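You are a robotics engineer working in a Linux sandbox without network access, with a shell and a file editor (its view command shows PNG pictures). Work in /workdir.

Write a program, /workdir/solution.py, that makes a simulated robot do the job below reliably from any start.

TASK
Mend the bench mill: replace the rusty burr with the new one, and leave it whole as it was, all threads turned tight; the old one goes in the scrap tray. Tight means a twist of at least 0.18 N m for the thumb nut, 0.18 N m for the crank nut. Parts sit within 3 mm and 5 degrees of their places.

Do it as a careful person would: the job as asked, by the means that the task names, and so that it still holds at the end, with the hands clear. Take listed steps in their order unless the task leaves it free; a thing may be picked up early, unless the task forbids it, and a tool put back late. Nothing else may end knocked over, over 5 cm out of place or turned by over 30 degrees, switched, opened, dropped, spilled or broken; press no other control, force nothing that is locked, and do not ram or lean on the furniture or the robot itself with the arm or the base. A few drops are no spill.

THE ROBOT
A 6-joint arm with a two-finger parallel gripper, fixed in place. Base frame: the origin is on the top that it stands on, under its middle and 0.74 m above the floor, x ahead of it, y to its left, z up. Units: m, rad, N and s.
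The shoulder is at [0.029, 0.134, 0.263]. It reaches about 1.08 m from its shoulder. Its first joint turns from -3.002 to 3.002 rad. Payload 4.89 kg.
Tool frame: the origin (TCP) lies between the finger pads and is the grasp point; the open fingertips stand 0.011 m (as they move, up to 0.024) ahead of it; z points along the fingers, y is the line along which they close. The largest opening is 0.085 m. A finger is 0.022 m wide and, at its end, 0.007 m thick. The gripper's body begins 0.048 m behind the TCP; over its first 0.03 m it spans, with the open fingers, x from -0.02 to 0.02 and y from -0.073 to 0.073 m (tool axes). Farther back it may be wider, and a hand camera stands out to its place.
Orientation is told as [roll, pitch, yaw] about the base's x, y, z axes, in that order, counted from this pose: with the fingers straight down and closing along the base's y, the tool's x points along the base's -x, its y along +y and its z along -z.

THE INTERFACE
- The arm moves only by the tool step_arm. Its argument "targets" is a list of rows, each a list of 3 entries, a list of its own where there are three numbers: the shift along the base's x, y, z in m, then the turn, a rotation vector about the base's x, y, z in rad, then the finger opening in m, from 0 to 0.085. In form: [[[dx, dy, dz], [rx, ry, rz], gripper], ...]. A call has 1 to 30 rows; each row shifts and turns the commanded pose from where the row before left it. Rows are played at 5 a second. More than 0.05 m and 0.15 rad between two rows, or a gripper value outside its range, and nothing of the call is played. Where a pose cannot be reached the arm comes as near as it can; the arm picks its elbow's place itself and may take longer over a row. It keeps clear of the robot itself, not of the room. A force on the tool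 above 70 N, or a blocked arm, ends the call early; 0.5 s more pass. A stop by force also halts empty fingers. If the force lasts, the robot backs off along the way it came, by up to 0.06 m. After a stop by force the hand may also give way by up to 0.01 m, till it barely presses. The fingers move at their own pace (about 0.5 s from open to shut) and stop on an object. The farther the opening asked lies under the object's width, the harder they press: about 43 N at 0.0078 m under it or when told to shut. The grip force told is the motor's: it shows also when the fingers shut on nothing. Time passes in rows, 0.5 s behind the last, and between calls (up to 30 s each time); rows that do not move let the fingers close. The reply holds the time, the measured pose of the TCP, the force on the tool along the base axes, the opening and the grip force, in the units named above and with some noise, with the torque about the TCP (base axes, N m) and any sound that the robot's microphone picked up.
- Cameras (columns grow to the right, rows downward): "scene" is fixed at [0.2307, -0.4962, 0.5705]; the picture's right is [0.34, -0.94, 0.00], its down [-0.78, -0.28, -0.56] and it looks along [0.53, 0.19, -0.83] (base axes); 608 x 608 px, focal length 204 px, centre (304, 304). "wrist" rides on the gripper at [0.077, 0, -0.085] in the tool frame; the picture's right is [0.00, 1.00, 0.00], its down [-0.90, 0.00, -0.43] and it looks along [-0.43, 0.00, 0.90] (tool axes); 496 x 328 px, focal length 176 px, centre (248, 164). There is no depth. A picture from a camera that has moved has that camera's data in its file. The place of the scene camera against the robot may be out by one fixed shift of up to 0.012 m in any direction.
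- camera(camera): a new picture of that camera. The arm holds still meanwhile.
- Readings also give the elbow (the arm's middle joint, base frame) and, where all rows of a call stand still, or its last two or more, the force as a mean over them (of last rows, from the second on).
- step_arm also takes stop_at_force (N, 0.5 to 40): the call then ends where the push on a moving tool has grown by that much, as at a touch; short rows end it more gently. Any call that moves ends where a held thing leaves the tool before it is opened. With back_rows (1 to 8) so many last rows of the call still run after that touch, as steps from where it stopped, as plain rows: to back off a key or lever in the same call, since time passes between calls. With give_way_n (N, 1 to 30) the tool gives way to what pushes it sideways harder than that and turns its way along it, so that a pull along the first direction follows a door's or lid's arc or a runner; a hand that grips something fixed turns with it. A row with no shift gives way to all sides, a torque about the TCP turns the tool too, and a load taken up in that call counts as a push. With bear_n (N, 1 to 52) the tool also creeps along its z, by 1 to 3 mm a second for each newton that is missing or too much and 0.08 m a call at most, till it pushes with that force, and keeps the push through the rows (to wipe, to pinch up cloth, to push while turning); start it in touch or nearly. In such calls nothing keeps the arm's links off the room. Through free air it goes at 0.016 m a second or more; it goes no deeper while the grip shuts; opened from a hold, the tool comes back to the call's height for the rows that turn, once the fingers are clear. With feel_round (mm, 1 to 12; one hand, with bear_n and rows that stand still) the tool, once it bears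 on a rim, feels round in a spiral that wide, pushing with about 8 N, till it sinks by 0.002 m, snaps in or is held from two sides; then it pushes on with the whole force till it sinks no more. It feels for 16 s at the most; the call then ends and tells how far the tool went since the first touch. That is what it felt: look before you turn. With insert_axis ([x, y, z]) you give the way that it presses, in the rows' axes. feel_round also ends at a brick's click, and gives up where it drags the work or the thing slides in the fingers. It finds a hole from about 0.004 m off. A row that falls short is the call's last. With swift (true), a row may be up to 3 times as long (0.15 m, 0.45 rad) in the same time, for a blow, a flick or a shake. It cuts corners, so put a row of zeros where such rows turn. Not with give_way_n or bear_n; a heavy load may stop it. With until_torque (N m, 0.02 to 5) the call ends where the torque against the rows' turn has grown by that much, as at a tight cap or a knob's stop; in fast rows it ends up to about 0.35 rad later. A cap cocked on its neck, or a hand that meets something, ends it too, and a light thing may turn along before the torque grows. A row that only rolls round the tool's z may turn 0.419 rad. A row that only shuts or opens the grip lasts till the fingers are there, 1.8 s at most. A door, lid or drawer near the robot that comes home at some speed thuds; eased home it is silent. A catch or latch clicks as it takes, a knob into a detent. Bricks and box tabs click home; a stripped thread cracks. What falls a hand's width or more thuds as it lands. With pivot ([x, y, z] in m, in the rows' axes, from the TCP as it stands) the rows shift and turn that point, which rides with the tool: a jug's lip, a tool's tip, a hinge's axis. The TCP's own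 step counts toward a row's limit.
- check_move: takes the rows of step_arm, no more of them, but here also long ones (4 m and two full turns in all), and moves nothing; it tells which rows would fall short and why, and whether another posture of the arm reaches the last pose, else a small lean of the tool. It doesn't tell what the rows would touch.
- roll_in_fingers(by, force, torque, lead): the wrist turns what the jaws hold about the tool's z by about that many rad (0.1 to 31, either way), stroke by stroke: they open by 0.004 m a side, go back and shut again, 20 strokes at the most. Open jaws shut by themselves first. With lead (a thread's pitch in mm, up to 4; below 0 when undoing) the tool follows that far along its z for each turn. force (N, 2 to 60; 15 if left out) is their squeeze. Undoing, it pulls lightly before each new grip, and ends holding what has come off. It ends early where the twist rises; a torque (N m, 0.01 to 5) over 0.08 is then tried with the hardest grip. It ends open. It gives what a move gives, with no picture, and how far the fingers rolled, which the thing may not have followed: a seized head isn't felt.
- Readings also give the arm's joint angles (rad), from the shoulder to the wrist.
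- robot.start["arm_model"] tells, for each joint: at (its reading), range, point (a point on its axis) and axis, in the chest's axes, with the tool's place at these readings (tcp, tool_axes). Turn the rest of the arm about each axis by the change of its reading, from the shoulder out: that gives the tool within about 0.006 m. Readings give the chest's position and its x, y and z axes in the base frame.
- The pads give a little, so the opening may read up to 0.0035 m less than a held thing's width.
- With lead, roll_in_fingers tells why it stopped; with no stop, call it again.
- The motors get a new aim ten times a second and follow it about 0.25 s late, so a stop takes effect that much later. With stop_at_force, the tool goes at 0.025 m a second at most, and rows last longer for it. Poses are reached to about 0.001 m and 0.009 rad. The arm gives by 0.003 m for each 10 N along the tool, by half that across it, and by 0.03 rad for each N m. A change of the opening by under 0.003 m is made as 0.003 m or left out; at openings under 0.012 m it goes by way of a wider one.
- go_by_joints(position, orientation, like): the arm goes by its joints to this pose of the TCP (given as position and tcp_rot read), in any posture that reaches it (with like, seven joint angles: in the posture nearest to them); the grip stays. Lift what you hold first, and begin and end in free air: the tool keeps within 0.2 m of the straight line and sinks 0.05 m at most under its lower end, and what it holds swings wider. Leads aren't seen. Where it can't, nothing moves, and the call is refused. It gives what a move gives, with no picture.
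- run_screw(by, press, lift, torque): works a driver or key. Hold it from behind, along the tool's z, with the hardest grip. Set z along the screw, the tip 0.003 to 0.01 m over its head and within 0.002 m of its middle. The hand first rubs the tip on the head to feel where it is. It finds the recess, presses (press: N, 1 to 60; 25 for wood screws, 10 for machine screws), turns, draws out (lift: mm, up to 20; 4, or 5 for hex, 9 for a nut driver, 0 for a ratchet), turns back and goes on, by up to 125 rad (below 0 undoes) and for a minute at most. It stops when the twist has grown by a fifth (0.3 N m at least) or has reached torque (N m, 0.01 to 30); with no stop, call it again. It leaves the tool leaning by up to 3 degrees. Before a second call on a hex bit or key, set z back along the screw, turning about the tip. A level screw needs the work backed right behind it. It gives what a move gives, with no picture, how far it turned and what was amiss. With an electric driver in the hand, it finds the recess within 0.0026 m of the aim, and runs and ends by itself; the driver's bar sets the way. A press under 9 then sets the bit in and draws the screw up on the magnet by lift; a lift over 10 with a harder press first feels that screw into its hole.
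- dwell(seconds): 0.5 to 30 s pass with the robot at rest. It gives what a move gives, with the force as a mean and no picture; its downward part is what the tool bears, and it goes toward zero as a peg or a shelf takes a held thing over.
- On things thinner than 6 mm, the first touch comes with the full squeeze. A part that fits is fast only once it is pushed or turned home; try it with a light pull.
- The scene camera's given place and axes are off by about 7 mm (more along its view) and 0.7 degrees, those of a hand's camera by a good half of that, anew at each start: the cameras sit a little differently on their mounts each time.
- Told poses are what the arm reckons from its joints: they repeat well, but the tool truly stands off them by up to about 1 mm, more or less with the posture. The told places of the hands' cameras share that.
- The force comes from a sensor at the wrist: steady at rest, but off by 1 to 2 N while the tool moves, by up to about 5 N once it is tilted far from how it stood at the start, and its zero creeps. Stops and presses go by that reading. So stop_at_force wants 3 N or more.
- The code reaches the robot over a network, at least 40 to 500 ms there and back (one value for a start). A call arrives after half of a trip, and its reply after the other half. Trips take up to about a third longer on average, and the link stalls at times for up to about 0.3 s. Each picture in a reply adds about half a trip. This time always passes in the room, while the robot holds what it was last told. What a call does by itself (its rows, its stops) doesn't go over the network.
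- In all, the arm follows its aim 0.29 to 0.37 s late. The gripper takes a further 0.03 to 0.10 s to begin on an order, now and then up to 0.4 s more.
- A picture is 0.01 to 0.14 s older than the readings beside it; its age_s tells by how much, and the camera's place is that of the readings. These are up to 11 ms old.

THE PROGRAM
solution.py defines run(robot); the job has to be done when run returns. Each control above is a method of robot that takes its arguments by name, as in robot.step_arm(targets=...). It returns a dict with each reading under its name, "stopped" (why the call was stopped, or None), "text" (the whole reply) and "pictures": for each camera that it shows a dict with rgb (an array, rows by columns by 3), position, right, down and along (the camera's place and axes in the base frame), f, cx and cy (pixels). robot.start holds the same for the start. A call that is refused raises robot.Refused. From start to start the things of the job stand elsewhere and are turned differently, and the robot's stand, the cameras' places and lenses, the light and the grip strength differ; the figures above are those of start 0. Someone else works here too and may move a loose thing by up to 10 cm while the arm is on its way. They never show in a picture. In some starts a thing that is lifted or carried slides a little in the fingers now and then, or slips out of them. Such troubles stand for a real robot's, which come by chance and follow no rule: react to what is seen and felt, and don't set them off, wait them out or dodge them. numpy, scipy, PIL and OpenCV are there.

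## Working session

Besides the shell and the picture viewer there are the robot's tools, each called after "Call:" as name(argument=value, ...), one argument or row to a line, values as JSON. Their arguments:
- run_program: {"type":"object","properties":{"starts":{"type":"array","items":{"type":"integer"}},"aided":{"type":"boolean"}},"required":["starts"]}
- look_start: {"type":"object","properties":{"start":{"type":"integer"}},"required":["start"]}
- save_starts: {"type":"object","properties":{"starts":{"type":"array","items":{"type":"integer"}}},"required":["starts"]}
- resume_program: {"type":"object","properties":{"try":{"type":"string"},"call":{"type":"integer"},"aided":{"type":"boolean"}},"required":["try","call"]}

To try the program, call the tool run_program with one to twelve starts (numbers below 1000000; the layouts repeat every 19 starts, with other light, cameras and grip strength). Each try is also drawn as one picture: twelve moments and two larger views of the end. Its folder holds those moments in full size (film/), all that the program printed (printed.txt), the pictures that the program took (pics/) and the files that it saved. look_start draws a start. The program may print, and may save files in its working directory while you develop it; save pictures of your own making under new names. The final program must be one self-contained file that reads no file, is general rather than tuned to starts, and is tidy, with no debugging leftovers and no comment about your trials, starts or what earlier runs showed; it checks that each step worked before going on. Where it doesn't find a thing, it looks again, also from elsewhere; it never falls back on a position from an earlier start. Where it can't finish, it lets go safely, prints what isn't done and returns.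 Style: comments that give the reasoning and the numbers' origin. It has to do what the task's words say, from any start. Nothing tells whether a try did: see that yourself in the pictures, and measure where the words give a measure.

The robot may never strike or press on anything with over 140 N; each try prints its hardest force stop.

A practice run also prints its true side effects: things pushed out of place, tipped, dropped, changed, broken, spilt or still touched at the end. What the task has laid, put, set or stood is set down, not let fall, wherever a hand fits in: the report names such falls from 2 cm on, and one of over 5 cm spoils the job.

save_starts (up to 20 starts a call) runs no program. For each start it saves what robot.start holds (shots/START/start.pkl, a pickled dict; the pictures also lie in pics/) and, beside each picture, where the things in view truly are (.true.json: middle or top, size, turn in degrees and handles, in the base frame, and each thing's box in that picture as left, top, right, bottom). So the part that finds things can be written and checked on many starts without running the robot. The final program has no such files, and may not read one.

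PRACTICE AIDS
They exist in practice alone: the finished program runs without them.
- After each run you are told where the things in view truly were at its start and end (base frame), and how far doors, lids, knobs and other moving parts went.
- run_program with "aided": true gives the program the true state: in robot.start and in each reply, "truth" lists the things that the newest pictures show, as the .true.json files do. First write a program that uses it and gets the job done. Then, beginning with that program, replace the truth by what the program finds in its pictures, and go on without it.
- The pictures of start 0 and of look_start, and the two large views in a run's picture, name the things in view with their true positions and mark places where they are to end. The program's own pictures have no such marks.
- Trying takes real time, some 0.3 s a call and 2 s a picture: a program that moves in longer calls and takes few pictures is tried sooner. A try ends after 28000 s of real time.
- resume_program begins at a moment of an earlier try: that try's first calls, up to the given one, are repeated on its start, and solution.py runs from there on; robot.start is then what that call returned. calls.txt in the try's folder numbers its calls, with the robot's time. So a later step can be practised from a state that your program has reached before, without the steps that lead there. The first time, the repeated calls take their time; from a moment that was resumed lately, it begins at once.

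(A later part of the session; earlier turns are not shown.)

```bash
cd /workdir; sed -n 1,420p sol/40_job.py
```

```text
# ---------------------------------------------------------------- the job

SURVEY = 0.45           # from this height a picture takes in a whole table
HOVER = 0.25            # the fingertips clear the crank's knob (0.191) by 35 mm
REACH = 0.78            # so far out from its first joint the arm still gets up to SURVEY
LEAN = 0.63             # the spindle stands 80 mm over the burr, so only a leaning palm gets past it
PITCH = 0.00125         # of all three threads
PADS = 15000            # N/m: how far the pads and the wrist give beyond what the TCP's reading shows
TIGHT = 0.3             # N m: 0.18 is asked; the rest covers the wrist sensor's error of about 0.03


def relative(pose, frame):
    """A pose as seen from another."""
    return np.append(placed(pose[:2] - frame[:2], (0, 0, -frame[2])), wrap(pose[2] - frame[2]))


def gap(a, b):
    """How far a point 70 mm out on a thing moves between two poses, at the most."""
    return np.linalg.norm(a[:2] - b[:2]) + 0.07 * abs(wrap(a[2] - b[2]))


class Job:
    def __init__(self, robot):
        self.arm = Arm(robot)
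        # The fingertips reach 24 mm past the TCP; `above` keeps them 2 to 3 mm over a part's foot.
        # A nut can rest on its head's and neck's edges, on its head's side, or upside down.
        nut = dict(width=0.025, above=0.0265, tilts=(50, 90, 180), handle=(0, 0, 0.011))
        self.crank_nut = Part("crank nut", CRANK_NUT, nut_marks("dark"), (0, 0, 0.166), stroke=1.5 * np.pi,
                              start=0.1733, **nut)
        self.crank = Part("crank", CRANK, CRANK_MARKS, (0, 0, 0.154), 0.023, 0.0265, facing=-np.pi / 2,
                          tilts=(86, -86), handle=(0, KNOB, 0.023))
        # Beside the hopper's bowl the fingers have room for a quarter turn.
        self.thumb_nuts = [Part("thumb nut", THUMB_NUT, nut_marks("brass"), (u, 0, 0.104), stroke=np.pi / 2,
                                start=0.1103, **nut) for u in (STUD, -STUD)]
        self.hopper = Part("hopper", HOPPER, HOPPER_MARKS, (0, 0, 0.098), 0.076, 0.049, facing=0.0)
        self.old_burr = Part("rusty burr", BURR, RUST_MARKS, (0, 0, 0.076), 0.05, 0.032, lean=LEAN)
        self.new_burr = Part("new burr", BURR, BURR_MARKS, (0, 0, 0.076), 0.05, 0.032, lean=LEAN)
        self.new_burr.where = "lost"
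        self.stack = [self.crank_nut, self.crank, *self.thumb_nuts, self.hopper]
        self.parts = self.stack + [self.old_burr, self.new_burr]
        self.mill = self.bench = self.tray = self.burr_yaw = None
        self.swept = self.arm.swing(self.arm.position)      # the farthest that the first joint has turned right

    # ------------------------------------------------------------ what stands where

    def held(self):
        return next((part for part in self.parts if part.where == "hand"), None)

    def mill_solids(self, measured=()):
        """The mill as it stands now. Its body's edges are measured, and those of the parts named."""
        solids = POSTS + BODY
        for part in self.parts:
            if part.where == "mill":
                solids = [solid.moved(part.seat, measured=part in measured) for solid in part.solids] + solids
        return sorted(solids, key=lambda solid: -solid.top)

    def mill_marks(self):
        marks = list(DECK_MARKS)
        for part in (self.hopper, self.crank):
            if part.where == "mill":
                marks += [(colour, points + part.seat) for colour, points in part.marks]
        return marks if len(marks) > 1 else marks + BARE_MARKS

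    def heights(self, margin, mill=True, but=None):
        things = [(part.solids, part.pose) for part in self.parts if part.where == "table" and part is not but]
        return self.bench.heights(things + [(self.mill_solids(), self.mill)] * mill, margin)

    def floor_at(self, place):
        """The height of what a thing at this place would lie on."""
        tops = [solid.top for solid in self.mill_solids() if solid.covers(relative(place, self.mill))]
        return max(tops, default=TRAY.top * TRAY.covers(relative(place, self.tray)))

    def headroom(self, heights, position, yaw, lean, opening):
        """How far the hand could sink from this pose before it meets something."""
        points = from_tool(np.vstack(hand_shape(opening)), position, attitude(yaw, lean))
        return np.min(points[:, 2] - heights[self.bench.cells(points)])

    def overswing(self, place, yaw=0.0, lean=0.0):
        """How much farther the first joint turns for this pose than the thumb nuts need anyway.

        The shoulder sticks out to the arm's left and sweeps the table behind it as the arm turns right.
        """
        needed = min(self.arm.swing(placed(nut.seat, self.mill)) for nut in self.thumb_nuts)
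        return np.maximum(needed - self.arm.swing(place, yaw, lean), 0)

    # ------------------------------------------------------------ getting about

    def lose(self, part, how):
        part.where, part.pose = "lost", np.append(self.arm.position[:2], self.arm.yaw - part.turn)
        part.lie(0.0)
        raise Trouble(f"the {part.name} {how}")

    def check_hold(self):
        part = self.held()
        if part and self.arm.width < part.least - 0.001:
            self.lose(part, "slipped out of the fingers")

    def go(self, *stations):
        # Where the shoulder sweeps new ground it goes slowly, so that a brush does not become a knock.
        swing = self.arm.swing(*stations[-1])
        stopped = self.arm.move(*stations, pace=0.012 if swing < self.swept - 0.01 else 0.045)
        self.swept = min(self.swept, swing)
        self.check_hold()
        if stopped or np.linalg.norm(self.arm.position - stations[-1][0]) > 0.005:
            self.arm.resync()
            raise Trouble("the arm did not get to where it was sent")

    def go_height(self, z):
        self.go((np.append(self.arm.aim[:2], z), self.arm.yaw, self.arm.lean))

    def feel_to(self, z, force=4):
        touched = self.arm.feel_to(z, force)
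        self.check_hold()
        return touched

    def clear_level(self, start, end):
        """The TCP's height that passes 15 mm over everything between two (x, y, yaw, lean)."""
        if not self.bench:
            return 0.0
        heights, part, level = self.heights(0.02), self.held(), 0.0
        for x, y, yaw, lean in np.linspace(start, end, 30):
            level = max(level, -self.headroom(heights, np.array([x, y, 0]), yaw, lean, WIDE))
            for solid in part.solids if part else ():
                under = heights[self.bench.cells(placed(solid.corners, (x, y, yaw - part.turn)))]
                level = max(level, under.max() + part.above)
        return level + 0.015

    def travel(self, place, z, yaw, lean=0.0):
        """Up, across and down."""
        arm = self.arm
        level = max(self.clear_level((*arm.aim[:2], arm.yaw, arm.lean), (*place[:2], yaw, lean)),
                    min(max(z, arm.aim[2]), CRUISE))
        stations = [(np.append(arm.aim[:2], max(arm.aim[2], level)), arm.yaw, arm.lean),
                    (np.append(place[:2], max(z, level)), yaw, lean), (np.append(place[:2], z), yaw, lean)]
        wary = z < level - 0.005 and self.bench and self.bench.overhung(place)
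        # The arm lags its aim, so a station is repeated to keep it from cutting that corner.
        self.go(*[station for station in stations[:2 if wary else 3] for _ in range(2)])
        if wary and self.feel_to(z, 5):
            raise Trouble("the hand met something on its way down")

    def look_at(self, place, z, side=0.0):
        """A picture of a place, taken from its left as the arm sees it, or from so much farther round."""
        bearing = np.arctan2(*(place[:2] - self.arm.pivot)[::-1]) + np.pi / 2 + side
        out = place[:2] + 0.3 * z * heading(bearing) - self.arm.pivot
        stand = self.arm.pivot + out * min(1, REACH / np.linalg.norm(out))
        if not self.held():
            self.arm.grip = WIDE
        self.travel(stand, z, self.arm.wound(bearing + np.pi, stand))
        return self.arm.look()

    def lookouts(self, place):
        """Pictures of a place from ever more sides, each with how far round it to search."""
        for z, side, reach in ((0.3, 0, 0.16), (0.3, -1.3, 0.16), (SURVEY, 0, 0.5), (SURVEY, -1.3, 0.5), (SURVEY, 1.3, 0.5)):
            try:
                yield self.look_at(place, z, side), reach
            except Trouble:
                self.check_hold()

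    # ------------------------------------------------------------ looking

    def spot_mill(self, view, near, reach):
        for score, pose in search(view, self.mill_marks(), near, reach, np.radians(np.arange(0, 360, 5)), 0.004):
            if self.mill is not None and self.crank.where != "mill":        # then both ends look alike
                pose[2] = self.mill[2] + wrap(pose[2] - self.mill[2], np.pi)
            pose, agreement = fit([view], self.mill_solids([self.hopper]), pose)
            if score > 0.55 and agreement > 0.5:
                return pose
        return None

    def survey(self):
        """Find the mill, calibrate the hand camera on it, and map the table round it."""
        arm, views = self.arm, []
        arm.grip = WIDE
        for bearing in (0.0, -0.7, 0.7, -1.4, 1.4):
            stand = arm.pivot + 0.52 * heading(bearing)
            self.travel(stand, SURVEY, bearing)
            views.append(arm.look())
            self.mill = self.spot_mill(views[-1], stand, 0.55)
            if self.mill is not None:
                break
        else:
            raise Trouble("the mill is nowhere to be seen")
        # A look back from 45 degrees farther round shows what slopes away behind tall things.
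        stand = placed(self.mill[:2] - arm.pivot, (*arm.pivot, np.pi / 4))
        self.travel(stand, SURVEY, arm.wound(np.arctan2(*(self.mill[:2] - stand)[::-1]), stand))
        views.append(arm.look())
        first = arm.wound(self.mill[2], self.mill, np.pi / 2) - 0.75 * np.pi
        self.travel(self.mill, SURVEY, first)
        close = [arm.look()]
        pose = self.spot_mill(close[0], self.mill, 0.15)
        if pose is None:
            raise Trouble("the mill is not where it seemed to be")
        self.travel(pose, HOVER, first)
        for quarter in range(4):
            if quarter:
                arm.play(arm.roll(np.pi / 2, WIDE) + [(STILL, STILL, WIDE)])
            close.append(arm.look())
        arm.mount[:] = 0
        self.mill, agreement = fit(close, self.mill_solids([self.hopper]), pose, (6, 5, 4, 3, 2, 1.5, 1.5), True)
        if agreement < 0.7:
            raise Trouble("the pictures of the mill do not agree")
        views += close
        bench = Bench(views, self.mill[:2])
        bench.forget(BODY[1], self.mill)
        self.tray = search_all(views, TRAY_MARKS, self.mill, TRAY_YAWS)[1]
        # The white cup's wall mirrors the green top; only its mouth stands out.
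        score, pose = search_all(views, CUP_MARKS, self.mill, [0])
        if score > 0.85:
            bench.note(CUP, pose)
        self.bench = bench
        # A true burr is a ring in the same place from every side.
        self.new_burr.pose = self.mill.copy()
        rings = [found for view in views for found in search(view, BURR_MARKS, self.mill, 0.6, [0], 0.002, 1)]
        rings = [(score, pose) for score, pose in rings if score > 0.75]
        if rings:
            self.new_burr.pose = max(rings, key=lambda ring: sum(s for s, p in rings if gap(p, ring[1]) < 0.015))[1]
            self.new_burr.where = "table"
            bench.forget(BURR[1], self.new_burr.pose)

    def sightings(self, part, view, near, reach, level):
        """Scores and poses where a picture has the colours of a part lying at that level, its twin aside."""
        yaws = [0] if part.facing is None else np.radians(np.arange(0, 360, 5))
        twins = [other for other in self.parts if other.name == part.name and other.where == "table" and other is not part]
        marks = [(colour, points + level * UP) for colour, points in part.marks]
        return [(score, pose) for score, pose in search(view, marks, near, reach, yaws, 0.002, 10)
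                if score > 0.65 and self.bench.is_open(pose) and abs(self.floor_at(pose) - level) < 0.005
                and all(np.linalg.norm(pose[:2] - twin.pose[:2]) > 0.015 for twin in twins)]

    def spot(self, part, view):
        """The pose of a part that stands upright on the table near where it was last seen, or None."""
        for _, pose in self.sightings(part, view, part.pose, 0.15, 0.0)[:3]:
            pose, agreement = best_fit([view], part.solids, around(pose, 0.003), (4, 3, 2, 1.5))
            if agreement > 0.72:
                return pose
        return None

    def examine(self, part, place, floor):
        """Look at a place from three sides. True if the part is there; its pose and tilt are then set."""
        arm, views = self.arm, []
        yaws = arm.swing(place) + np.radians([-120, 0, 120])
        z = max(floor + 0.08, self.clear_level((*place[:2], yaws[0], 0), (*place[:2], yaws[-1], 0)))
        if not arm.reaches(np.append(place[:2], max(z, HOVER)), yaws[1], 0.0):
            return False
        for yaw in yaws:
            self.travel(place, z, yaw)
            views.append(arm.look())
        results = [(0.62, 0.0, None)]
        for tilt in part.tilts:
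            part.lie(tilt)
            reach = 0.02 + (KNOB if part is self.crank else 0)
            found = [pose for view in views for _, pose in self.sightings(part, view, place, reach, floor)[:1]]
            if found and part.facing is None:
                # A blob's errors cancel over the three sides, but it does not tell which way a nut points.
                found = [np.mean(found, 0) + turn * UP for turn in np.radians(np.arange(0, 360 if part.on_side else 1, 30))]
            if found:
                guesses = np.vstack([around(pose, 0.002) for pose in found])
                pose, agreement = best_fit(views, raised(part.solids, floor), guesses, (5, 3, 2, 1.5))
                # Upright is the one reading that ends the search, so it needs the most proof.
                if abs(self.floor_at(pose) - floor) < 0.005 and (tilt or agreement > 0.75):
                    results.append((agreement, tilt, pose))
        _, tilt, pose = max(results, key=lambda result: result[0])
        part.lie(tilt)
        if pose is not None:
            part.pose = pose
        return pose is not None

    def find(self, part):
        """Find a stray part on the table, the mill's deck or the hopper's plate. Gives its floor's height."""
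        tried = []
        for view, reach in self.lookouts(part.pose.copy()):
            found = []
            for tilt in part.tilts if part is self.crank else [0.0]:
                part.lie(tilt)
                found += self.sightings(part, view, part.pose, reach, 0.0)
                for level in (BODY[0].top, self.thumb_nuts[0].seat[2]):
                    found += self.sightings(part, view, self.mill, 0.1, level)
            part.lie(0.0)
            for _, place in sorted(found, key=lambda sighting: -sighting[0])[:3]:
                if all(np.linalg.norm(place[:2] - old[:2]) > 0.015 for old in tried):
                    tried.append(place)
                    if self.examine(part, place, self.floor_at(place)):
                        return self.floor_at(place)
        if part.mill is not None and np.linalg.norm(part.pose[:2] - placed(part.seat, self.mill)[:2]) < 0.015:
            part.where = "mill"
            raise Trouble(f"the {part.name} lies nowhere loose, so it has dropped onto its post")
        raise Trouble(f"the {part.name} is nowhere to be seen")

    def find_mill(self):
        for view, reach in self.lookouts(self.mill.copy()):
            pose = self.spot_mill(view, self.mill, reach)
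            if pose is not None:
                self.mill = pose
                return
        raise Trouble("the mill is nowhere to be seen")

    def find_tray(self):
        for view, reach in self.lookouts(self.tray.copy()):
            score, pose = search(view, TRAY_MARKS, self.tray, reach, TRAY_YAWS, 0.004, 1)[0]
            if score > 0.75:
                self.tray = pose
                return view
        raise Trouble("the scrap tray is nowhere to be seen")

    def scrap_in_tray(self):
        """The rusty ring covers an eighth of the tray's floor or more, however it lies."""
        view = self.find_tray()
        rust = view.maps["copper"] * (1 - view.maps["red"])
        return np.mean(view.sample(rust, view.project(placed(TRAY_FLOOR, self.tray))[None]) > 0.5) > 0.05

    def see_between_fingers(self, part, guess, foot):
        """A part's pose as the gripping hand sees it."""
        pose, agreement = best_fit([self.arm.look()], raised(part.solids, foot), around(guess, 0.003), (7, 5, 3, 2, 1.5))
        if agreement < 0.45 or np.linalg.norm(pose[:2] - guess[:2]) > 0.007:
            raise Trouble(f"the {part.name} is not between the fingers as it should be")
        if part.facing is None:
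            pose[2] = guess[2]
        return pose

    # ------------------------------------------------------------ choosing grips and places

    def grip_point(self, part, place, yaw, foot=0.0):
        return np.append(place[:2] + part.aside * bool(part.lean) * heading(yaw), foot + part.above)

    def clearance(self, part, heights, place, yaw, foot=0.0):
        """The open hand's headroom at a part there."""
        return self.headroom(heights, self.grip_point(part, place, yaw, foot), yaw, part.lean, part.open)

    def cramped(self, part, heights, place, yaw):
        """Whether this is a nut that leaves the fingers no room to turn and grip it crosswise."""
        turns = (np.pi / 4, np.pi / 2) if part.stroke and not (part.tilt or part.lean) else ()
        return any(self.clearance(part, heights, place, yaw + turn) < -0.008 for turn in turns)

    def choose_grip(self, part, pose, foot=0.0, mill=True, stray=False):
        """The tool's yaw for a grip: clear of other things, and with the least swing of the shoulder.

        A stray part may be taken from any side that it allows, upright or leaning; the part keeps that lean.
        The map errs on the high side, so as a last resort the hand may go by feel into what it shows as filled.
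        """
        arm, options = self.arm, []
        if part.facing is None or stray and (part.tilt or part is self.hopper):
            # The last joint turns 175 degrees each way, and a nut's crosswise grip takes 90 of them.
            yaws = arm.swing(pose) + np.radians(np.arange(-150, 61 if part.stroke and not stray else 151, 10))
        else:
            yaws = [arm.wound(pose[2] + part.facing + half, pose) for half in (0, np.pi)]
        maps = {margin: self.heights(margin, mill, but=part) for margin in (0.03, 0.02, 0.01, 0.0)}
        for lean in (0.0, LEAN) if stray else (part.lean,):
            part.lean = lean
            for yaw in yaws:
                cost = (self.overswing(pose, yaw, lean) + 0.02 * abs(yaw - arm.yaw) + 0.2 * lean
                        + 0.3 * part.on_side * abs(np.sin(yaw - pose[2]))       # across its axis the grip is firm
                        + 2 * sum(np.cos(yaw - blocked) ** 2 for blocked in part.blocked))
                for margin, heights in maps.items():
                    overlap = -min(self.clearance(part, heights, pose, yaw, foot) + 0.002, 0)
                    cramped = not stray and self.cramped(part, heights, pose, yaw)
                    if overlap < 0.04:
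                        options.append((cost + 50 * overlap + 0.5 * cramped - 5 * margin, yaw, lean))
        for yaw, lean in dict.fromkeys(option[1:] for option in sorted(options)):
            part.lean = lean
            point = self.grip_point(part, pose, yaw, foot)
            if self.wrist_clear(maps[0.0], point, yaw, lean) and arm.reaches(point, yaw, lean):
                return yaw
        raise Trouble(f"the hand has no room at the {part.name}")

    def wrist_clear(self, heights, position, yaw, lean):
        points = self.arm.wrist_underside(position, yaw, lean)
        return not lean or np.all(points[:, 2] > heights[self.bench.cells(points)])

    def tipping_poses(self, part, pose, heights):
        """Two tool poses, to grip a tipped part and to set it down up to a quarter turn nearer upright, or None.

        The hand leans by 50 degrees to one side and 40 to the other, where its camera comes near the table.
        """
        arm, height = self.arm, part.handle_height
        turn = min(abs(part.tilt), np.pi / 2)
        leans = 0.55 * turn, -0.45 * turn
        # The fingertips end just past the handle, shifted so that their lower corner clears the table.
        past = height / 4
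        corner = height - past * np.cos(leans[0]) - 0.011 * np.sin(leans[0])
        offset = [min(corner - 0.0015, 0) / np.sin(leans[0]), 0, TIP - past]
        yaws = [pose[2] + np.pi * (part.tilt < 0)] if part.on_side else np.radians(np.arange(0, 360, 15))
        yaws = [arm.wound(yaw, pose) for yaw in yaws]
        for yaw in sorted(yaws, key=lambda yaw: max(self.overswing(pose, yaw, lean) for lean in leans)):
            poses = [(np.append(pose[:2], z) + attitude(yaw, lean).apply(offset), yaw, lean)
                     for z, lean in zip((height, max(height, 0.013)), leans)]
            if (all(self.wrist_clear(heights, *end) and self.headroom(heights, *end, part.open) > -0.004 for end in poses)
                    and all(arm.reaches(*end) for end in poses)):
                return poses
        return None

    def free_spot(self, part):
        """A bare place nearby for the held part, with room to take it up again, and the tool's yaw there."""
        arm, bench = self.arm, self.bench
        heights = self.heights(0.02)
        room = ndimage.distance_transform_edt(bench.bare & (heights == 0)) * bench.CELL
        places = bench.places[::2, ::2][room[::2, ::2] > 0.03]
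        places = places[np.linalg.norm(places - arm.pivot, axis=1) < REACH]
        if self.new_burr.where == "table":      # the leaning hand needs more room round that
            places = places[np.linalg.norm(places - self.new_burr.pose[:2], axis=1) > 0.14]
        # Near the table's edge, a part that slips would be lost.
        cost = (np.linalg.norm(places - arm.aim[:2], axis=1) + 2 * self.overswing(places) + 1.5 * bench.overhung(places)
                + 2 * np.maximum(0.14 - bench.to_edge[bench.cells(places)], 0))
        corners = np.vstack([solid.corners for solid in part.solids])
        for place in places[np.argsort(cost)]:
            yaws = arm.swing(place) + np.radians(np.arange(-120, 61 if part.stroke and not part.tilt else 121, 30))
            for yaw in sorted(yaws, key=lambda yaw: abs(yaw - arm.yaw) + 9 * self.overswing(place, yaw, part.lean)):
                pose = np.append(place, yaw - part.turn)
                if (room[bench.cells(placed(corners, pose))].min() > 0.015
                        and self.clearance(part, heights, place, yaw) > -0.008 and not self.cramped(part, heights, place, yaw)
                        and self.wrist_clear(heights, self.grip_point(part, place, yaw), yaw, part.lean)
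                        and (not part.tilt or self.tipping_poses(part, pose, heights))
                        and arm.reaches(self.grip_point(part, place, yaw), yaw, part.lean)):
                    return place, yaw
        raise Trouble(f"there is no room to put the {part.name} down")

    # ------------------------------------------------------------ picking up and setting down

    def grasp(self, part):
        self.arm.jaws(part.shut)
        if not part.least <= self.arm.width <= part.width + 0.004:
```

```bash
cd /workdir; sed -n 421,820p sol/40_job.py
```

```text
            self.lose(part, "is not where the fingers shut")

    def lower_fingers(self, part, foot):
        """Down round a part by feel, in case it has been moved since it was seen."""
        if self.feel_to(foot + part.above) and self.arm.position[2] > foot + part.above + 0.003:
            raise Trouble(f"the fingers met something on the way down to the {part.name}")

    def take(self, part, yaw, floor=0.0):
        """Grip a part that lies at its known pose."""
        self.arm.grip = part.open
        point = self.grip_point(part, part.pose, yaw, floor)
        self.travel(point, point[2] + 0.05, yaw, part.lean)
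        part.where = "lost"     # unless the grip succeeds
        part.blocked.append(yaw)
        self.lower_fingers(part, floor)
        part.blocked.clear()
        self.grasp(part)
        part.where, part.turn = "hand", self.arm.yaw - part.pose[2]

    def pick(self, part):
        """Take up a part from the table, after a close look at where it is now."""
        arm = self.arm
        for _ in range(4):
            self.retrieve(part)
            yaw = self.choose_grip(part, part.pose)
            arm.grip = WIDE if part.lean else min(part.open + 0.01, WIDE)
            self.travel(self.grip_point(part, part.pose, yaw), part.above + 0.06, yaw, part.lean)
            expected, pose = part.pose, self.spot(part, arm.look())
            part.pose = expected if pose is None else pose
            turned = 0.0 if part.facing is None else wrap(part.pose[2] + part.facing - yaw, np.pi)
            if pose is None or np.linalg.norm(pose[:2] - expected[:2]) > 0.008 or abs(turned) > 0.15:
                part.where = "lost"
                continue
            self.take(part, yaw + turned)
            if not self.cramped(part, self.heights(0.0), pose, yaw):
                break
            self.park(part)
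        else:
            raise Trouble(f"the {part.name} does not stay in its place")
        if part.stroke:     # flat pads centre a thing one way only, so a nut is gripped crosswise too
            arm.play([(STILL, STILL, part.open)] + arm.roll(np.pi / 2, part.open))
            self.grasp(part)

    def set_down(self, part, place, yaw, floor=0.0):
        """Lower the held part until it rests, and only then let go."""
        arm = self.arm
        point = self.grip_point(part, place, yaw, floor)
        self.travel(point, point[2] + 0.045, yaw, part.lean)
        # A part may have slid in the fingers by up to the pads' overlap with it.
        if not self.feel_to(floor, 3) or arm.position[2] > point[2] + 0.018:
            self.bench.bare &= np.linalg.norm(self.bench.places - place[:2], axis=2) > 0.06
            raise Trouble(f"the place for the {part.name} is not clear")
        arm.jaws(part.open)
        part.where, part.pose = "lost" if part.tilt else "table", np.append(place[:2], arm.yaw - part.turn)
        part.lie(0.0)
        self.go_height(point[2] + 0.05)

    def park(self, part):
        self.set_down(part, *self.free_spot(part))

    def tip_over(self, part, first, last):
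        """Grip a tipped part with the hand leaning one way, and set it down leaning the other."""
        arm, lift = self.arm, 0.04 * UP
        arm.grip = part.open
        self.travel(first[0], first[0][2] + lift[2], *first[1:])
        self.feel_to(first[0][2])
        self.grasp(part)
        self.go((first[0] + lift, *first[1:]), (last[0] + lift, *last[1:]))
        self.feel_to(0.01, 3)
        arm.jaws(part.open)
        self.go_height(arm.aim[2] + lift[2])

    def retrieve(self, part):
        """Get a lost part to stand upright on the table, with nothing high within 70 mm."""
        for _ in range(8):
            if part.where != "lost":
                return
            floor = self.find(part)
            poses = part.tilt and not floor and self.tipping_poses(part, part.pose, self.heights(0.01))
            if poses:
                self.tip_over(part, *poses)
            elif part.tilt or floor or self.heights(0.07)[self.bench.cells(part.pose)] > 0.05:
                self.take(part, self.choose_grip(part, part.pose, floor, stray=True), floor)
                self.park(part)
            else:
                part.where = "table"
        raise Trouble(f"the {part.name} does not stay upright")

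    # ------------------------------------------------------------ work at the mill

    def seat_yaw(self, part):
        """The tool's yaw at a part's seat; for a nut, the middle of its strokes."""
        if part.lean:
            if self.burr_yaw is None:
                self.burr_yaw = self.choose_grip(part, self.mill, part.seat[2], mill=False) - self.mill[2]
            return self.arm.wound(self.mill[2] + self.burr_yaw, self.mill)
        period = np.pi / 4 if part is self.crank_nut else np.pi     # the nuts have eight flats
        return self.arm.wound(self.mill[2] + (part.facing or 0.0), placed(part.seat, self.mill), period)

    def hover(self, part):
        """Measure the mill from over a part's seat, with an empty hand.

        The same view serves when the part comes off and goes on, so its errors cancel.
        """
        arm = self.arm
        for _ in range(4):
            yaw = self.seat_yaw(part)
            arm.grip = WIDE
            self.travel(placed(part.seat, self.mill), HOVER, yaw, part.lean)
            pose, agreement = fit([arm.look()], self.mill_solids(), self.mill, (4, 3, 2, 1.5))
            if agreement < 0.6:
                self.find_mill()
                continue
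            moved, self.mill = gap(pose, self.mill), pose
            if moved < 0.006:
                if part.mill is None or gap(pose, part.mill) > 0.0008:      # less than that is noise
                    part.mill = pose
                return yaw
        raise Trouble("the mill does not stay in its place")

    def reach_in(self, part, yaw):
        """Put the open fingers round a part that sits on the mill."""
        self.arm.grip = part.open
        point = self.grip_point(part, placed(part.seat, part.mill), yaw)
        self.go((np.append(point[:2], HOVER), yaw, part.lean))
        self.lower_fingers(part, part.seat[2])

    def lift_off(self, part):
        """Draw a part straight up off its post, stopping if it catches."""
        clear = (0.118 if part in self.thumb_nuts else 0.18) + part.above
        if self.feel_to(min(clear, self.arm.aim[2] + 0.03), 14):
            part.where = "mill"
            raise Trouble(f"the {part.name} does not come off")
        self.go_height(clear + 0.01)

    def feel_axis(self, nut, low):
        """Centre the hand on a nut: jaws that shut off-centre are pushed sideways."""
        arm = self.arm
        for _ in range(3):
            worst = 0.0
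            for yaw in (low + np.pi / 2, low):
                arm.play([(STILL, STILL, nut.open)] + arm.roll(yaw - arm.yaw + 1e-6, nut.open))
                free = arm.force
                self.grasp(nut)
                closing = np.append(heading(yaw + np.pi / 2), 0)
                push = (arm.force - free) @ closing
                axis = arm.position + closing * push / PADS
                worst = max(worst, abs(push))
                arm.play([(STILL, STILL, nut.open), (closing * ((axis - arm.aim) @ closing), STILL, nut.open)])
            if worst < 4:
                break
        nut.seat[:2] = relative(arm.aim, nut.mill)[:2]

    def regrip(self, nut, yaw, z):
        """Rows that open, turn back to a yaw at a height, and shut again."""
        arm, loose = self.arm, nut.width + 0.008
        return ([(STILL, STILL, loose), ((z - arm.aim[2]) * UP, STILL, loose)] + arm.roll(yaw - arm.yaw + 1e-6, loose)
                + [(STILL, STILL, loose), (STILL, STILL, nut.shut)])

    def on_thread(self, nut, zero):
        """Whether a gripped nut holds against a 3 mm lift, which then takes 5 to 8 N."""
        self.arm.play([(0.003 * UP, STILL, nut.shut)])
        return self.arm.force[2] - zero < -3

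    def unscrew(self, nut, low):
        arm = self.arm
        zero, lead = arm.force[2], PITCH * nut.stroke / (2 * np.pi)
        for stroke in range(int(12 * 2 * np.pi / nut.stroke)):      # twelve turns would clear any stud
            z = min(nut.seat[2] + stroke * lead, nut.start + 0.002) + nut.above
            stopped = arm.play(self.regrip(nut, low, z) + [(lead / 2 * UP, STILL, nut.shut)]
                               + arm.roll(nut.stroke, nut.shut) + [(lead / 2 * UP, STILL, nut.shut)])
            if stopped or abs(arm.width - nut.width) > 0.004:
                raise Trouble(f"the fingers lost the {nut.name}")
            if not self.on_thread(nut, zero) and not self.feel_to(arm.aim[2] + 0.006, 6):
                return
        raise Trouble(f"the {nut.name} does not come undone")

    def insert(self, part, point, yaw, foot):
        """Lower the held part at a point until its foot is at that height, feeling round if it catches."""
        arm, depth, slack = self.arm, foot + part.above, 0.002
        self.travel(point, arm.aim[2], yaw, part.lean)
        for offset in [np.zeros(2)] + [0.0012 * heading(yaw + turn) for turn in (0, np.pi, np.pi / 2, -np.pi / 2)]:
            if offset.any():
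                self.go_height(arm.position[2] + 0.005)
                self.go((np.append(point[:2] + offset, arm.aim[2]), yaw, part.lean))
            if not self.feel_to(depth - 0.005) or arm.position[2] < depth - 0.004:
                break
            if arm.position[2] > depth + slack and not part.lean:
                arm.play([(STILL, STILL, part.shut)] * 3, bear_n=6, feel_round=3)
                self.check_hold()
            if abs(arm.position[2] - depth) <= slack:
                return
        raise Trouble(f"the {part.name} does not go home")

    def screw_down(self, nut, high):
        """Run a nut down its thread until it resists, and tighten it."""
        arm = self.arm
        lead, foot, turns = PITCH * nut.stroke / (2 * np.pi), arm.aim[2] - nut.above, 0.0
        while turns < 10:
            engaged = nut.where == "mill"
            arm.play(self.regrip(nut, high, foot + nut.above)[:-1])
            zero_force, zero_twist = arm.force[2], arm.twist
            # Until the thread has taken, the nut is pressed down by 1 mm, about 3 N.
            stopped = arm.play([(STILL, STILL, nut.shut), (-(lead / 2 if engaged else 0.001) * UP, STILL, nut.shut)]
                               + arm.roll(-nut.stroke, nut.shut, 0.3), until_torque=0.1)
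            if abs(arm.width - nut.width) > 0.004:
                self.check_hold()
                raise Trouble(f"the fingers lost the {nut.name}")
            turns += (high - arm.yaw) / (2 * np.pi)
            if stopped and self.tighten(nut, high, zero_twist):
                nut.where = "mill"
                if turns < 4:       # from the thread's start to the seat is over five turns
                    raise Trouble(f"the {nut.name} jams on its thread")
                return
            if engaged:
                foot = max(foot - lead, nut.seat[2])
            elif self.on_thread(nut, zero_force):
                nut.where, turns = "mill", nut.stroke / (2 * np.pi)
            elif turns > 2.5:
                break
        raise Trouble(f"the {nut.name} does not run down its thread")

    def tighten(self, nut, high, zero):
        """Turn on in small steps; on its seat the twist grows by about 0.03 N m with each. True once tight."""
        arm = self.arm
        for _ in range(40):
            if arm.yaw < high - nut.stroke:
                arm.play(self.regrip(nut, high, nut.seat[2] + nut.above)[:-1])
                zero = arm.twist
                self.grasp(nut)
            arm.play([(STILL, -0.05 * UP, nut.shut)])
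            if arm.twist - zero > TIGHT:
                arm.jaws(nut.shut)
                if arm.twist - zero > TIGHT - 0.04:     # a second reading rules out a chance peak
                    return True
        return False

    def release(self, part):
        self.arm.jaws(part.open)
        part.where = "mill"
        self.go_height(HOVER)

    # ------------------------------------------------------------ the steps

    def take_off(self, part):
        """Get a part off the mill and onto the table; the rusty burr stays in the hand."""
        arm = self.arm
        if part.where == "mill":
            yaw = self.hover(part)
            if part.stroke:
                low = yaw - part.stroke / 2
                self.reach_in(part, low + np.pi / 2)
                self.feel_axis(part, low)
                self.unscrew(part, low)
            else:
                self.reach_in(part, yaw)
                if part.home is None and part is not self.crank:    # that sags once its nut is off
                    seat = np.append(placed(part.seat, part.mill)[:2], part.mill[2])
                    part.home = relative(self.see_between_fingers(part, seat, part.seat[2]), part.mill)
                self.grasp(part)
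            part.where, part.turn = "hand", arm.yaw - part.mill[2]
            self.lift_off(part)
        if part.where == "hand" and part is not self.old_burr:
            self.park(part)
        self.retrieve(part)

    def scrap(self, burr):
        if self.scrap_in_tray() and burr.where in ("tray", "lost"):
            burr.where = "tray"
            return
        if burr.where == "tray":
            burr.where = "lost"
        self.take_off(burr)
        if burr.where != "hand":
            self.pick(burr)
        self.set_down(burr, self.tray, self.choose_grip(burr, self.tray, 0.03), TRAY.top)
        burr.where = "tray"
        if not self.scrap_in_tray():
            raise Trouble("the rusty burr is not in the tray")

    def put_on(self, part):
        arm = self.arm
        self.take_off(part)     # a try that failed may have left it askew on the mill
        yaw = self.hover(part)
        self.pick(part)
        goal = np.append(placed(part.home[:2], part.mill), part.mill[2] + part.home[2])
        if part.facing is not None:
            yaw = arm.wound(goal[2] + part.turn, goal)
        self.travel(self.grip_point(part, goal, yaw), 0.195 + part.above, yaw, part.lean)
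        seen = self.see_between_fingers(part, goal, arm.position[2] - part.above)
        point = arm.position[:2] + goal[:2] - seen[:2]
        yaw += wrap(arm.rotation.as_euler("xyz")[2] - arm.yaw) + wrap(goal[2] - seen[2])
        self.insert(part, point, yaw, part.seat[2])
        self.release(part)

    def screw_on(self, nut):
        arm = self.arm
        self.take_off(nut)      # after a failed try the thread is begun afresh
        high = self.hover(nut) + nut.stroke / 2
        axis = placed(nut.seat, nut.mill)[:2]
        self.pick(nut)
        self.travel(axis, nut.start + nut.above + 0.022, high)
        seen = self.see_between_fingers(nut, np.append(axis, 0), arm.position[2] - nut.above)
        if np.linalg.norm(seen[:2] - arm.position[:2]) > 0.002:
            raise Trouble(f"the {nut.name} has slid off the hand's axis")
        self.insert(nut, axis, high, nut.start)
        if np.linalg.norm(arm.position[:2] - axis) > 0.0012:
            self.feel_axis(nut, high - np.pi / 2)
        self.screw_down(nut, high)
        self.release(nut)

    def crank_error(self):
        """How far the crank stands turned from where it was, seen along its arm."""
        self.hover(self.crank)
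        guesses = self.crank.mill + np.radians([0, -5, 5, -10, 10])[:, None] * UP
        pose, _ = best_fit([self.arm.look()], raised(CRANK, self.crank.seat[2]), guesses, (4, 3, 2, 1.5))
        return wrap(pose[2] - self.crank.mill[2])

    def fit_crank(self):
        """Tightening drags the crank along, so it is set ahead by that much; 5 degrees are allowed."""
        self.crank.home = np.append(self.crank_nut.seat[:2], np.radians(1.5))
        for attempt, limit in enumerate(np.radians([3, 3.5, 4.5])):
            if attempt:
                self.persist(self.take_off, self.crank_nut)
            self.persist(self.put_on, self.crank)
            self.persist(self.screw_on, self.crank_nut)
            error = self.persist(self.crank_error)
            if abs(error) < limit:
                return
            self.crank.home[2] -= error / 2
        raise Trouble("the crank does not stay in its old direction")

    def recover(self):
        """Get the hand up and empty, whatever state a step left it in."""
        arm, part = self.arm, self.held()
        arm.resync()
        if not part:
            arm.jaws(min(arm.width + 0.014, WIDE))
        if arm.aim[2] < HOVER - 0.005:
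            self.feel_to(arm.aim[2] + 0.03, 15)
            self.go_height(max(arm.aim[2], HOVER))
        if part:
            self.park(part)

    def persist(self, step, *parts):
        """Try a step up to eight times. Each try starts from what is seen then."""
        for attempt in range(8):
            try:
                if attempt:
                    self.recover()
                return step(*parts)
            except (Trouble, self.arm.robot.Refused) as trouble:
                print(f"Trouble: {trouble}.")
        raise Trouble("eight tries at a step failed")

    def mend(self):
        self.persist(self.survey)
        for part in self.stack:
            self.persist(self.take_off, part)
        self.persist(self.scrap, self.old_burr)
        self.new_burr.mill, self.new_burr.home = self.old_burr.mill, self.old_burr.home
        self.persist(self.put_on, self.new_burr)
        self.persist(self.put_on, self.hopper)
        for nut in self.thumb_nuts[::-1]:
            self.persist(self.screw_on, nut)
        self.fit_crank()
        self.persist(self.scrap, self.old_burr)     # a last look that it is still there

    def withdraw(self):
        """Leave the hand empty and high up, with the shoulder swung back from the table."""
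        if self.held():
            self.recover()
        self.travel(self.arm.pivot + [0.52, 0], SURVEY, 0.0)

    def undone(self):
        wanted = [(part, "tray" if part is self.old_burr else "mill") for part in self.parts]
        return ", ".join(f"{part.name}: {part.where}, not {place}" for part, place in wanted if part.where != place)


def run(robot):
    job = Job(robot)
    try:
        job.mend()
        print("The mill has its new burr and is whole again; the rusty burr is in the tray.")
    except Trouble as trouble:
        print(f"The job is not done: {trouble}. {job.undone()}")
    try:
        job.persist(job.withdraw)
    except Trouble:
        print("The hand could not be taken clear.")
```

```bash
cd /workdir; cat dev/trace.py dev/exp.py dev/inject.py dev/sum.sh dev/tv.sh dev/ed.py dev/lib.py dev/pm.py
```

```text
# ---- development tracing only
import pickle as _pk, functools as _ft, sys as _sys
np.set_printoptions(precision=4, suppress=True, linewidth=250)
_LOG=open('trace.txt','w'); _J={'seen':set()}
def _w(*a): print(*a,file=_LOG,flush=True)
def _stack():
    f=_sys._getframe(2); n=[]
    while f:
        if f.f_code.co_name in Job.__dict__: n.append(f.f_code.co_name)
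        f=f.f_back
    return '<'.join(n[:2])
class _Spy:
    def __init__(s,r): s.r=r; s.start=r.start; s.Refused=r.Refused; s.n=0
    def __getattr__(s,k):
        fn=getattr(s.r,k)
        def call(**kw):
            s.n+=1; r=fn(**kw)
            if k=='camera':
                r['pictures']['wrist']['n']=s.n
                _pk.dump(dict(r,arm={a:b for a,b in _J['job'].arm.now.items() if a not in('pictures','truth')},mount=_J['job'].arm.mount.copy(),eye=(_J['job'].arm.eye[0],_J['job'].arm.eye[1].as_rotvec())),open('p%04d.pkl'%s.n,'wb'))
                t=r.get('truth') or []; t=t['things'] if isinstance(t,dict) else t
                ch=[(o['name'],o.get('centre'),o.get('yaw'),o.get('tilt')) for o in t]
                new=[c for c in ch if str(c) not in _J.setdefault('seen',set())]; _J['seen'].update(map(str,ch))
                _w('#%d PIC'%s.n,_stack(),*new)
            elif k=='step_arm':
                _w('#%d %.1f'%(s.n,r['time_s']),_stack(),np.array(r['position'])*1e3,r['tcp_rot'],'F',r['contact_force'],'Mz',r['moment'][2],'w',r['width'],'j1',r['joint angles'][0],
                   ' '.join(a for a in kw if a!='targets'),(r['stopped'] or '')[:90],r.get('sound',''),r.get('the tool went since the first touch',''))
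            return r
        return call
_fit=fit
def fit(views,solids,pose,*a,**k):
    p,q=_fit(views,solids,pose,*a,**k); S=np.array([1e3,1e3,57.2958]); _w('   fit',_stack(),(np.array(pose)*S).round(1),'->',(p*S).round(2),'%.2f'%q,(views[0].mount*1e3).round(1) if len(views)>1 else ''); return p,q
_search=search
def search(*a,**k):
    f=_search(*a,**k); _w('   search',_stack(),[(round(float(s),2),(p*[1e3,1e3,57.3]).round().tolist()) for s,p in f[:2]]); return f
_init=Job.__init__
def _i(s,r): _J['job']=s; _init(s,r)
Job.__init__=_i
_persist=Job.persist
def _p(s,step,*parts):
    _w('==',step.__name__,*[p.name for p in parts]); _pk.dump({k:v for k,v in s.__dict__.items() if k!='arm'}|{'mount':s.arm.mount},open('state%04d.pkl'%s.arm.robot.n,'wb')) if False else None
    return _persist(s,step,*parts)
Job.persist=_p
_ti=Trouble.__init__
def _t(s,*a): _w('!! TROUBLE',*a); _ti(s,*a)
Trouble.__init__=_t
_run=run
def run(robot):
    _run(_Spy(robot)); print('sim end', _J['job'].arm.now['time_s'])

# ---- development only: drop parts at a slant and retrieve them
_cam=_Spy.__getattr__
def _truth(s,name):
    t=s.arm.robot.r.camera(camera='wrist').get('truth') or []; t=t['things'] if isinstance(t,dict) else t
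    return [(o['centre'],o['yaw'],o['tilt']) for o in t if o['name']==name and o['centre'][2]<0.3]
_NAMES={'crank':'mill crank','hopper':'copper hopper'}
_ex=Job.examine
def _examine(s,part,place,floor):
    _J['fits']=[]; ok=_ex(s,part,place,floor)
    _w('@@ examine #%d'%s.arm.robot.n,part.name,'floor',floor,ok,'tilt %d'%np.degrees(part.tilt),(part.pose*[1e3,1e3,57.3]).round(1),_J['fits'],'truth',_truth(s,_NAMES.get(part.name,part.name)))
    return ok
Job.examine=_examine
_bf=best_fit
def best_fit(views,solids,guesses,reaches):
    global fit
    keep,fit=fit,_fit
    r=_bf(views,solids,guesses,reaches); fit=keep; _J.setdefault('fits',[]).append(round(r[1],2)); _w('   best_fit',_stack(),(r[0]*[1e3,1e3,57.3]).round(1),round(r[1],2)); return r
def _throw(s,part,z,lean,place=None):
    s.persist(s.pick,part) if part.where!='hand' else None
    if place is None: place=s.arm.aim[:2].copy()
    s.travel(place,z,s.arm.wound(s.arm.swing(place)+1.57,place),lean); _w('@@ throw',part.name,z,lean)
    s.arm.jaws(0.05); s.arm.jaws(0.05)
    try: s.lose(part,'thrown')
    except Trouble: pass
    s.go_height(max(s.arm.aim[2],0.25)); s.persist(s.take_off,part)
def _pick(s,part):
    if part.where!='table': s.retrieve(part)
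    s.pick(part)
def run(robot):
    s=Job(_Spy(robot)); s.persist(s.survey)
    for part,throws in zip(s.stack,_THROWS):
        s.persist(s.take_off,part)
        for z,lean,at in throws:
            try: _throw(s,part,z,lean,None if at is None else placed(np.array(at),s.mill))
            except Trouble as t:
                _w('@@ FAILED',t); break

# ---- development only: drop parts on purpose, once each, to exercise the recovery
_done=set()
def _drop(s,part,key):
    if (id(part),key) in _done or (part.name,key) not in _DROPS: return
    _done.add((id(part),key)); _w('** DROP',part.name,key)
    s.arm.play([(STILL,STILL,part.open)]*3+[(STILL,STILL,part.shut)]); s.check_hold()
_gh=Job.go_height
def _lift(s,part):
    clear=(0.118 if part in s.thumb_nuts else 0.18)+part.above
    if (id(part),'lift') not in _done and (part.name,'lift') in _DROPS and part is not s.thumb_nuts[1]:
        s.feel_to(s.arm.aim[2]+0.028,14); _drop(s,part,'lift')
    return _lo(s,part)
_lo=Job.lift_off; Job.lift_off=_lift
_ins=Job.insert
def _insert(s,part,*a):
    if part is not s.thumb_nuts[1]: _drop(s,part,'over')
    return _ins(s,part,*a)
Job.insert=_insert
#!/bin/bash
# per-run digest: troubles, insert outcomes, tightening
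for r in "$@"; do echo "--- $r"; python3 - "$r" <<'P'
import re,sys
L=open(f'/workdir/runs/{sys.argv[1]}/trace.txt').read().split('\n'); out=[]; step=None
def flush():
    if step: out.append(f"{step[0]}:{step[1]}"+(" "+" ".join(step[2]) if step[2] else ""))
for i,l in enumerate(L,1):
    if l.startswith('=='): flush(); step=[i,l[3:].replace('take_off','-').replace('put_on','+').replace('screw_on','+').replace(' ',''),[]]; continue
    if l.startswith('!!'): step[2].append(f'[{i}: {l[11:]}]')
    elif 'feel_round' in l: step[2].append('FR')
    elif 'go<insert' in l: step[2].append('RETRY')
    elif 'passed its limit' in l: step[2].append(f'FORCE@{i}')
    elif 'release<' in l:
        m=re.search(r'Mz (\S+)',L[i-2])
        if 'tighten' in L[i-2]: step[2].append('Mz'+m[1])
    elif 'fit crank_error' in l and 'fit crank_error' not in L[i]: pass
flush(); print(' | '.join(o for o in out if ' ' in o or o is out[-1]))
P
done
#!/bin/bash
# compact trace view: run from to
sed -n "$2,$3p" /workdir/runs/$1/trace.txt | sed -e 's/  */ /g' -e 's/, /,/g' -e 's/\[ /[/g' -e 's/ \]/]/g' -e 's/ j1 [-0-9.]*//' -e 's/stopped in row \([0-9]*\): /STOP\1 /' -e 's/; the.*//' | cut -c1-${4:-175}
def sub(p,*pairs):
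    s=open(p).read()
    for a,b in pairs:
        assert s.count(a)==1,(p,a,s.count(a)); s=s.replace(a,b)
    open(p,'w').write(s)
def between(p,a,b,new):
    s=open(p).read(); i=s.index(a); j=s.index(b,i) if b else len(s); open(p,'w').write(s[:i]+new+s[j:])
import sys; sys.path.insert(0,'/workdir/dev')
from data import *
import glob
for f in sorted(glob.glob('/workdir/sol/[0-8]*.py')): exec(compile(open(f).read(),f,'exec'))
np.set_printoptions(precision=2,suppress=True,linewidth=220)
def overlay(view,solids,pose,scale=4,box=None):
    im=cv2.resize(np.clip(view.image,0,255).astype(np.uint8),None,fx=scale,fy=scale,interpolation=cv2.INTER_CUBIC)[...,::-1].copy()
    allp=[]
    for i,pts,px,ac in visible_edges(view,solids,pose):
        seen,st=nearest_edges(view,px,ac,1.5); allp.append(px)
        for a,b,s in zip(px,seen,st):
            cv2.circle(im,tuple(np.round((a+.5)*scale-.5).astype(int)),1,(0,0,255),-1)
            if s>.1: cv2.circle(im,tuple(np.round((b+.5)*scale-.5).astype(int)),0,(255,255,0),-1)
    if box:
        c=(np.vstack(allp).min(0)+np.vstack(allp).max(0))/2*scale; im=cv2.getRectSubPix(im,box,tuple(map(float,c)))
    return im
def covers_from(pic,w=0.085):
    # tool frame from the nominal mount
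    A=np.array([pic['right'],pic['down'],pic['along']]).T; M=np.array([[0,1,0],[-.902,0,-.431],[-.431,0,.902]]).T
    R=A@M.T; p=np.array(pic['position'])-R@[0.077,0,-0.085]
    tip=np.interp(w,[0.026,0.05,0.076,0.085],[0.0237,0.0208,0.0142,0.0107])
    out=[]
    for s in(-1,1):
        out.append(np.vstack([lattice([-.012,.012],[s*w/2,s*(w/2+.009)],[tip]),lattice([-.02,.02],[s*(w/2-.004),s*(w/2+.032)],[tip-.05]),lattice([-.02,.02],[s*.01,s*.07],[-.08])])@R.T+p)
    out.append(lattice([-.02,.025],[-.04,.04],[-.048,-.08])@R.T+p)
    return out
def pk(run,n):
    d=pickle.load(open(f'/workdir/runs/{run}/p{n:04d}.pkl','rb')); a=d['arm']
    hand=[from_tool(p,np.array(a['position']),Rotation.from_euler('xyz',a['tcp_rot'])) for p in hand_shape(a['width'])[:3]]
    R=Rotation.from_euler('xyz',a['tcp_rot'])
    if 'eye' not in d:
        p0=pickle.load(open(f'/workdir/runs/{run}/p0002.pkl','rb')); q=p0['pictures']['wrist']; R0=Rotation.from_euler('xyz',p0['arm']['tcp_rot'])
        d['eye']=(R0.inv().apply(np.array(q['position'])-p0['arm']['position']),(R0.inv()*Rotation.from_matrix(np.array([q['right'],q['down'],q['along']]).T)).as_rotvec())
    v=View(d['pictures']['wrist'],a['position']+R.apply(d['eye'][0]),(R*Rotation.from_rotvec(d['eye'][1])).as_matrix(),d['mount'],hand); t=d.get('truth') or []; t=t['things'] if isinstance(t,dict) else t
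    v.truth=t; v.arm=a; v.raw=np.asarray(d['pictures']['wrist']['rgb'],np.uint8); return v
def zoom(v,centre,size,scale,pts=()):
    c=v.project(np.array(centre,float)); M=np.array([[scale,0,size[0]/2-c[0]*scale],[0,scale,size[1]/2-c[1]*scale]])
    im=cv2.warpAffine(v.raw,M,size,flags=cv2.INTER_CUBIC)[...,::-1].copy()
    for k,P in enumerate(pts):
        for p in v.project(np.array(P,float)): cv2.circle(im,tuple(np.round(M@[*p,1]).astype(int)),1,[(0,0,255),(0,255,0),(255,255,0),(255,0,255)][k%4],-1)
    return im
def grid(ims,cols,out='/tmp/m.png'):
    ims=list(ims)+[ims[0]*0]*(-len(ims)%cols); cv2.imwrite(out,np.vstack([np.hstack(ims[i:i+cols]) for i in range(0,len(ims),cols)]))
import re
def job(run):
    T=open(f'/workdir/runs/{run}/trace.txt').read()
    ns=[int(x) for x in re.findall(r'#(\d+) PIC survey',T)]; nxt=int(re.search(r'#(\d+) PIC hover',T)[1])
    views=[pk(run,n) for n in ns]; m=pk(run,nxt).mount
    for v in views: v.mount=m
    class A(_Arm):
        def __init__(s,r): s.pivot=np.array([0.0,0.0]); s.aim=np.array([.5,-.3,.3]); s.yaw=s.lean=0; s.now={'position':[.6,.26,.35]}
        def reaches(s,*a): return True
    global Arm; Arm=A
    j=Job(None); p=[float(x) for x in re.findall(r'fit survey.*-> \[([^\]]*)\]',T)[-1].split()]
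    j.mill=np.array([p[0]/1e3,p[1]/1e3,np.radians(p[2])])
    j.bench=Bench(views,j.mill[:2]); j.bench.forget(BODY[1],j.mill); j.views=views
    j.tray=search_all(views, TRAY_MARKS, j.mill, TRAY_YAWS)[1]
    return j
_Arm=Arm
def showmap(j,H,pts=(),s=5):
    im=cv2.resize(cv2.applyColorMap((H/0.3*255).astype(np.uint8),cv2.COLORMAP_JET),None,fx=s,fy=s,interpolation=0)
    for p in pts:
        c=((np.array(p[:2])-j.bench.corner)/0.01+.5)*s; cv2.circle(im,(int(c[1]),int(c[0])),2,(255,255,255),-1)
    return im[::-1,::-1]
# python3 dev/pm.py cols scale crop|- run:n run:n ...  -> /tmp/m.png from pkl pictures
import sys,pickle,numpy as np
from PIL import Image, ImageDraw
cols,scale=int(sys.argv[1]),float(sys.argv[2]); crop=None if sys.argv[3]=='-' else tuple(map(int,sys.argv[3].split(',')))
ims=[]
for a in sys.argv[4:]:
    r,n=a.split(':'); d=pickle.load(open(f'/workdir/runs/{r}/p{int(n):04d}.pkl','rb'))
    im=Image.fromarray(np.asarray(d['pictures']['wrist']['rgb'],np.uint8))
    if crop: im=im.crop(crop)
    im=im.resize((int(im.width*scale),int(im.height*scale)),Image.BICUBIC); ImageDraw.Draw(im).text((3,3),a,fill='yellow'); ims.append(im)
w,h=ims[0].size; W=Image.new('RGB',(w*cols,h*((len(ims)+cols-1)//cols)))
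for k,im in enumerate(ims): W.paste(im,(w*(k%cols),h*(k//cols)))
W.save('/tmp/m.png')
```

Call:
run_program(
  starts=[106,8],
  aided=true,
)

```text
start 106: the program ran to its end; ended at 1610 s after 744 calls; force stops 0; side effects: none; picture: runs/028_start106/film.png
truly, at the start (base frame, m): bench mill middle [0.468, -0.348, 0.089], turned 13.0 degrees; grinding cone middle [0.468, -0.348, 0.086], turned 13.0 degrees; burr middle [0.268, -0.341, 0.011], turned 102.0 degrees; copper hopper middle [0.468, -0.348, 0.123], turned 13.0 degrees; mill crank middle [0.459, -0.307, 0.173], turned 103.0 degrees; thumb nut middle [0.398, -0.365, 0.112], turned 13.0 degrees; thumb nut middle [0.538, -0.331, 0.112], turned 13.0 degrees; crank nut middle [0.468, -0.348, 0.174], turned 13.0 degrees; rusty burr middle [0.468, -0.348, 0.087], turned 13.0 degrees; burr scrap top [0.702, -0.38, 0.004], turned 0.0 degrees; white grounds cup middle [0.587, -0.595, 0.019], turned -14.0 degrees
truly, at the end (base frame, m): bench mill middle [0.468, -0.346, 0.089], turned 14.0 degrees; burr middle [0.468, -0.346, 0.087], turned -40.0 degrees; copper hopper middle [0.468, -0.346, 0.123], turned -166.0 degrees; mill crank middle [0.457, -0.305, 0.172], turned 104.0 degrees; thumb nut middle [0.398, -0.363, 0.112], turned -32.0 degrees; thumb nut middle [0.537, -0.329, 0.112], turned 60.0 degrees; crank nut middle [0.468, -0.346, 0.174], turned -159.0 degrees; rusty burr middle [0.703, -0.375, 0.015], turned -32.0 degrees; burr scrap top [0.702, -0.38, 0.004], turned 0.0 degrees; leaflet middle [0.645, -0.07, 0.133], turned -1.0 degrees
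Trouble: the new burr slipped out of the fingers.
Trouble: the hopper slipped out of the fingers.
Trouble: the thumb nut slipped out of the fingers.
The mill has its new burr and is whole again; the rusty burr is in the tray.
sim end 1609.4

start 8: the program ran to its end; ended at 1390 s after 516 calls; force stops 0; side effects: none; picture: runs/028_start8/film.png
truly, at the start (base frame, m): bench mill middle [0.426, -0.368, 0.089], turned 45.0 degrees; grinding cone middle [0.426, -0.367, 0.086], turned 45.0 degrees; burr middle [0.228, -0.217, 0.011], turned 166.0 degrees; copper hopper middle [0.426, -0.367, 0.123], turned 45.0 degrees; mill crank middle [0.396, -0.338, 0.172], turned 135.0 degrees; thumb nut middle [0.375, -0.419, 0.112], turned 45.0 degrees; thumb nut middle [0.477, -0.316, 0.112], turned 45.0 degrees; crank nut middle [0.426, -0.368, 0.174], turned 45.0 degrees; burr scrap top [0.652, -0.33, 0.004], turned 0.0 degrees; leaflet middle [0.444, 0.002, 0.133], turned 3.0 degrees
truly, at the end (base frame, m): bench mill middle [0.425, -0.366, 0.089], turned 45.0 degrees; grinding cone middle [0.425, -0.366, 0.086], turned 45.0 degrees; burr middle [0.425, -0.366, 0.087], turned 118.0 degrees; copper hopper middle [0.424, -0.366, 0.123], turned 45.0 degrees; mill crank middle [0.395, -0.337, 0.172], turned 135.0 degrees; thumb nut middle [0.374, -0.417, 0.112], turned 50.0 degrees; thumb nut middle [0.476, -0.315, 0.112], turned 67.0 degrees; crank nut middle [0.425, -0.366, 0.174], turned -156.0 degrees; rusty burr middle [0.65, -0.331, 0.015], turned 85.0 degrees; burr scrap top [0.652, -0.33, 0.004], turned 0.0 degrees; leaflet middle [0.488, -0.014, 0.133], turned 5.0 degrees
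The mill has its new burr and is whole again; the rusty burr is in the tray.
sim end 1389.8
```

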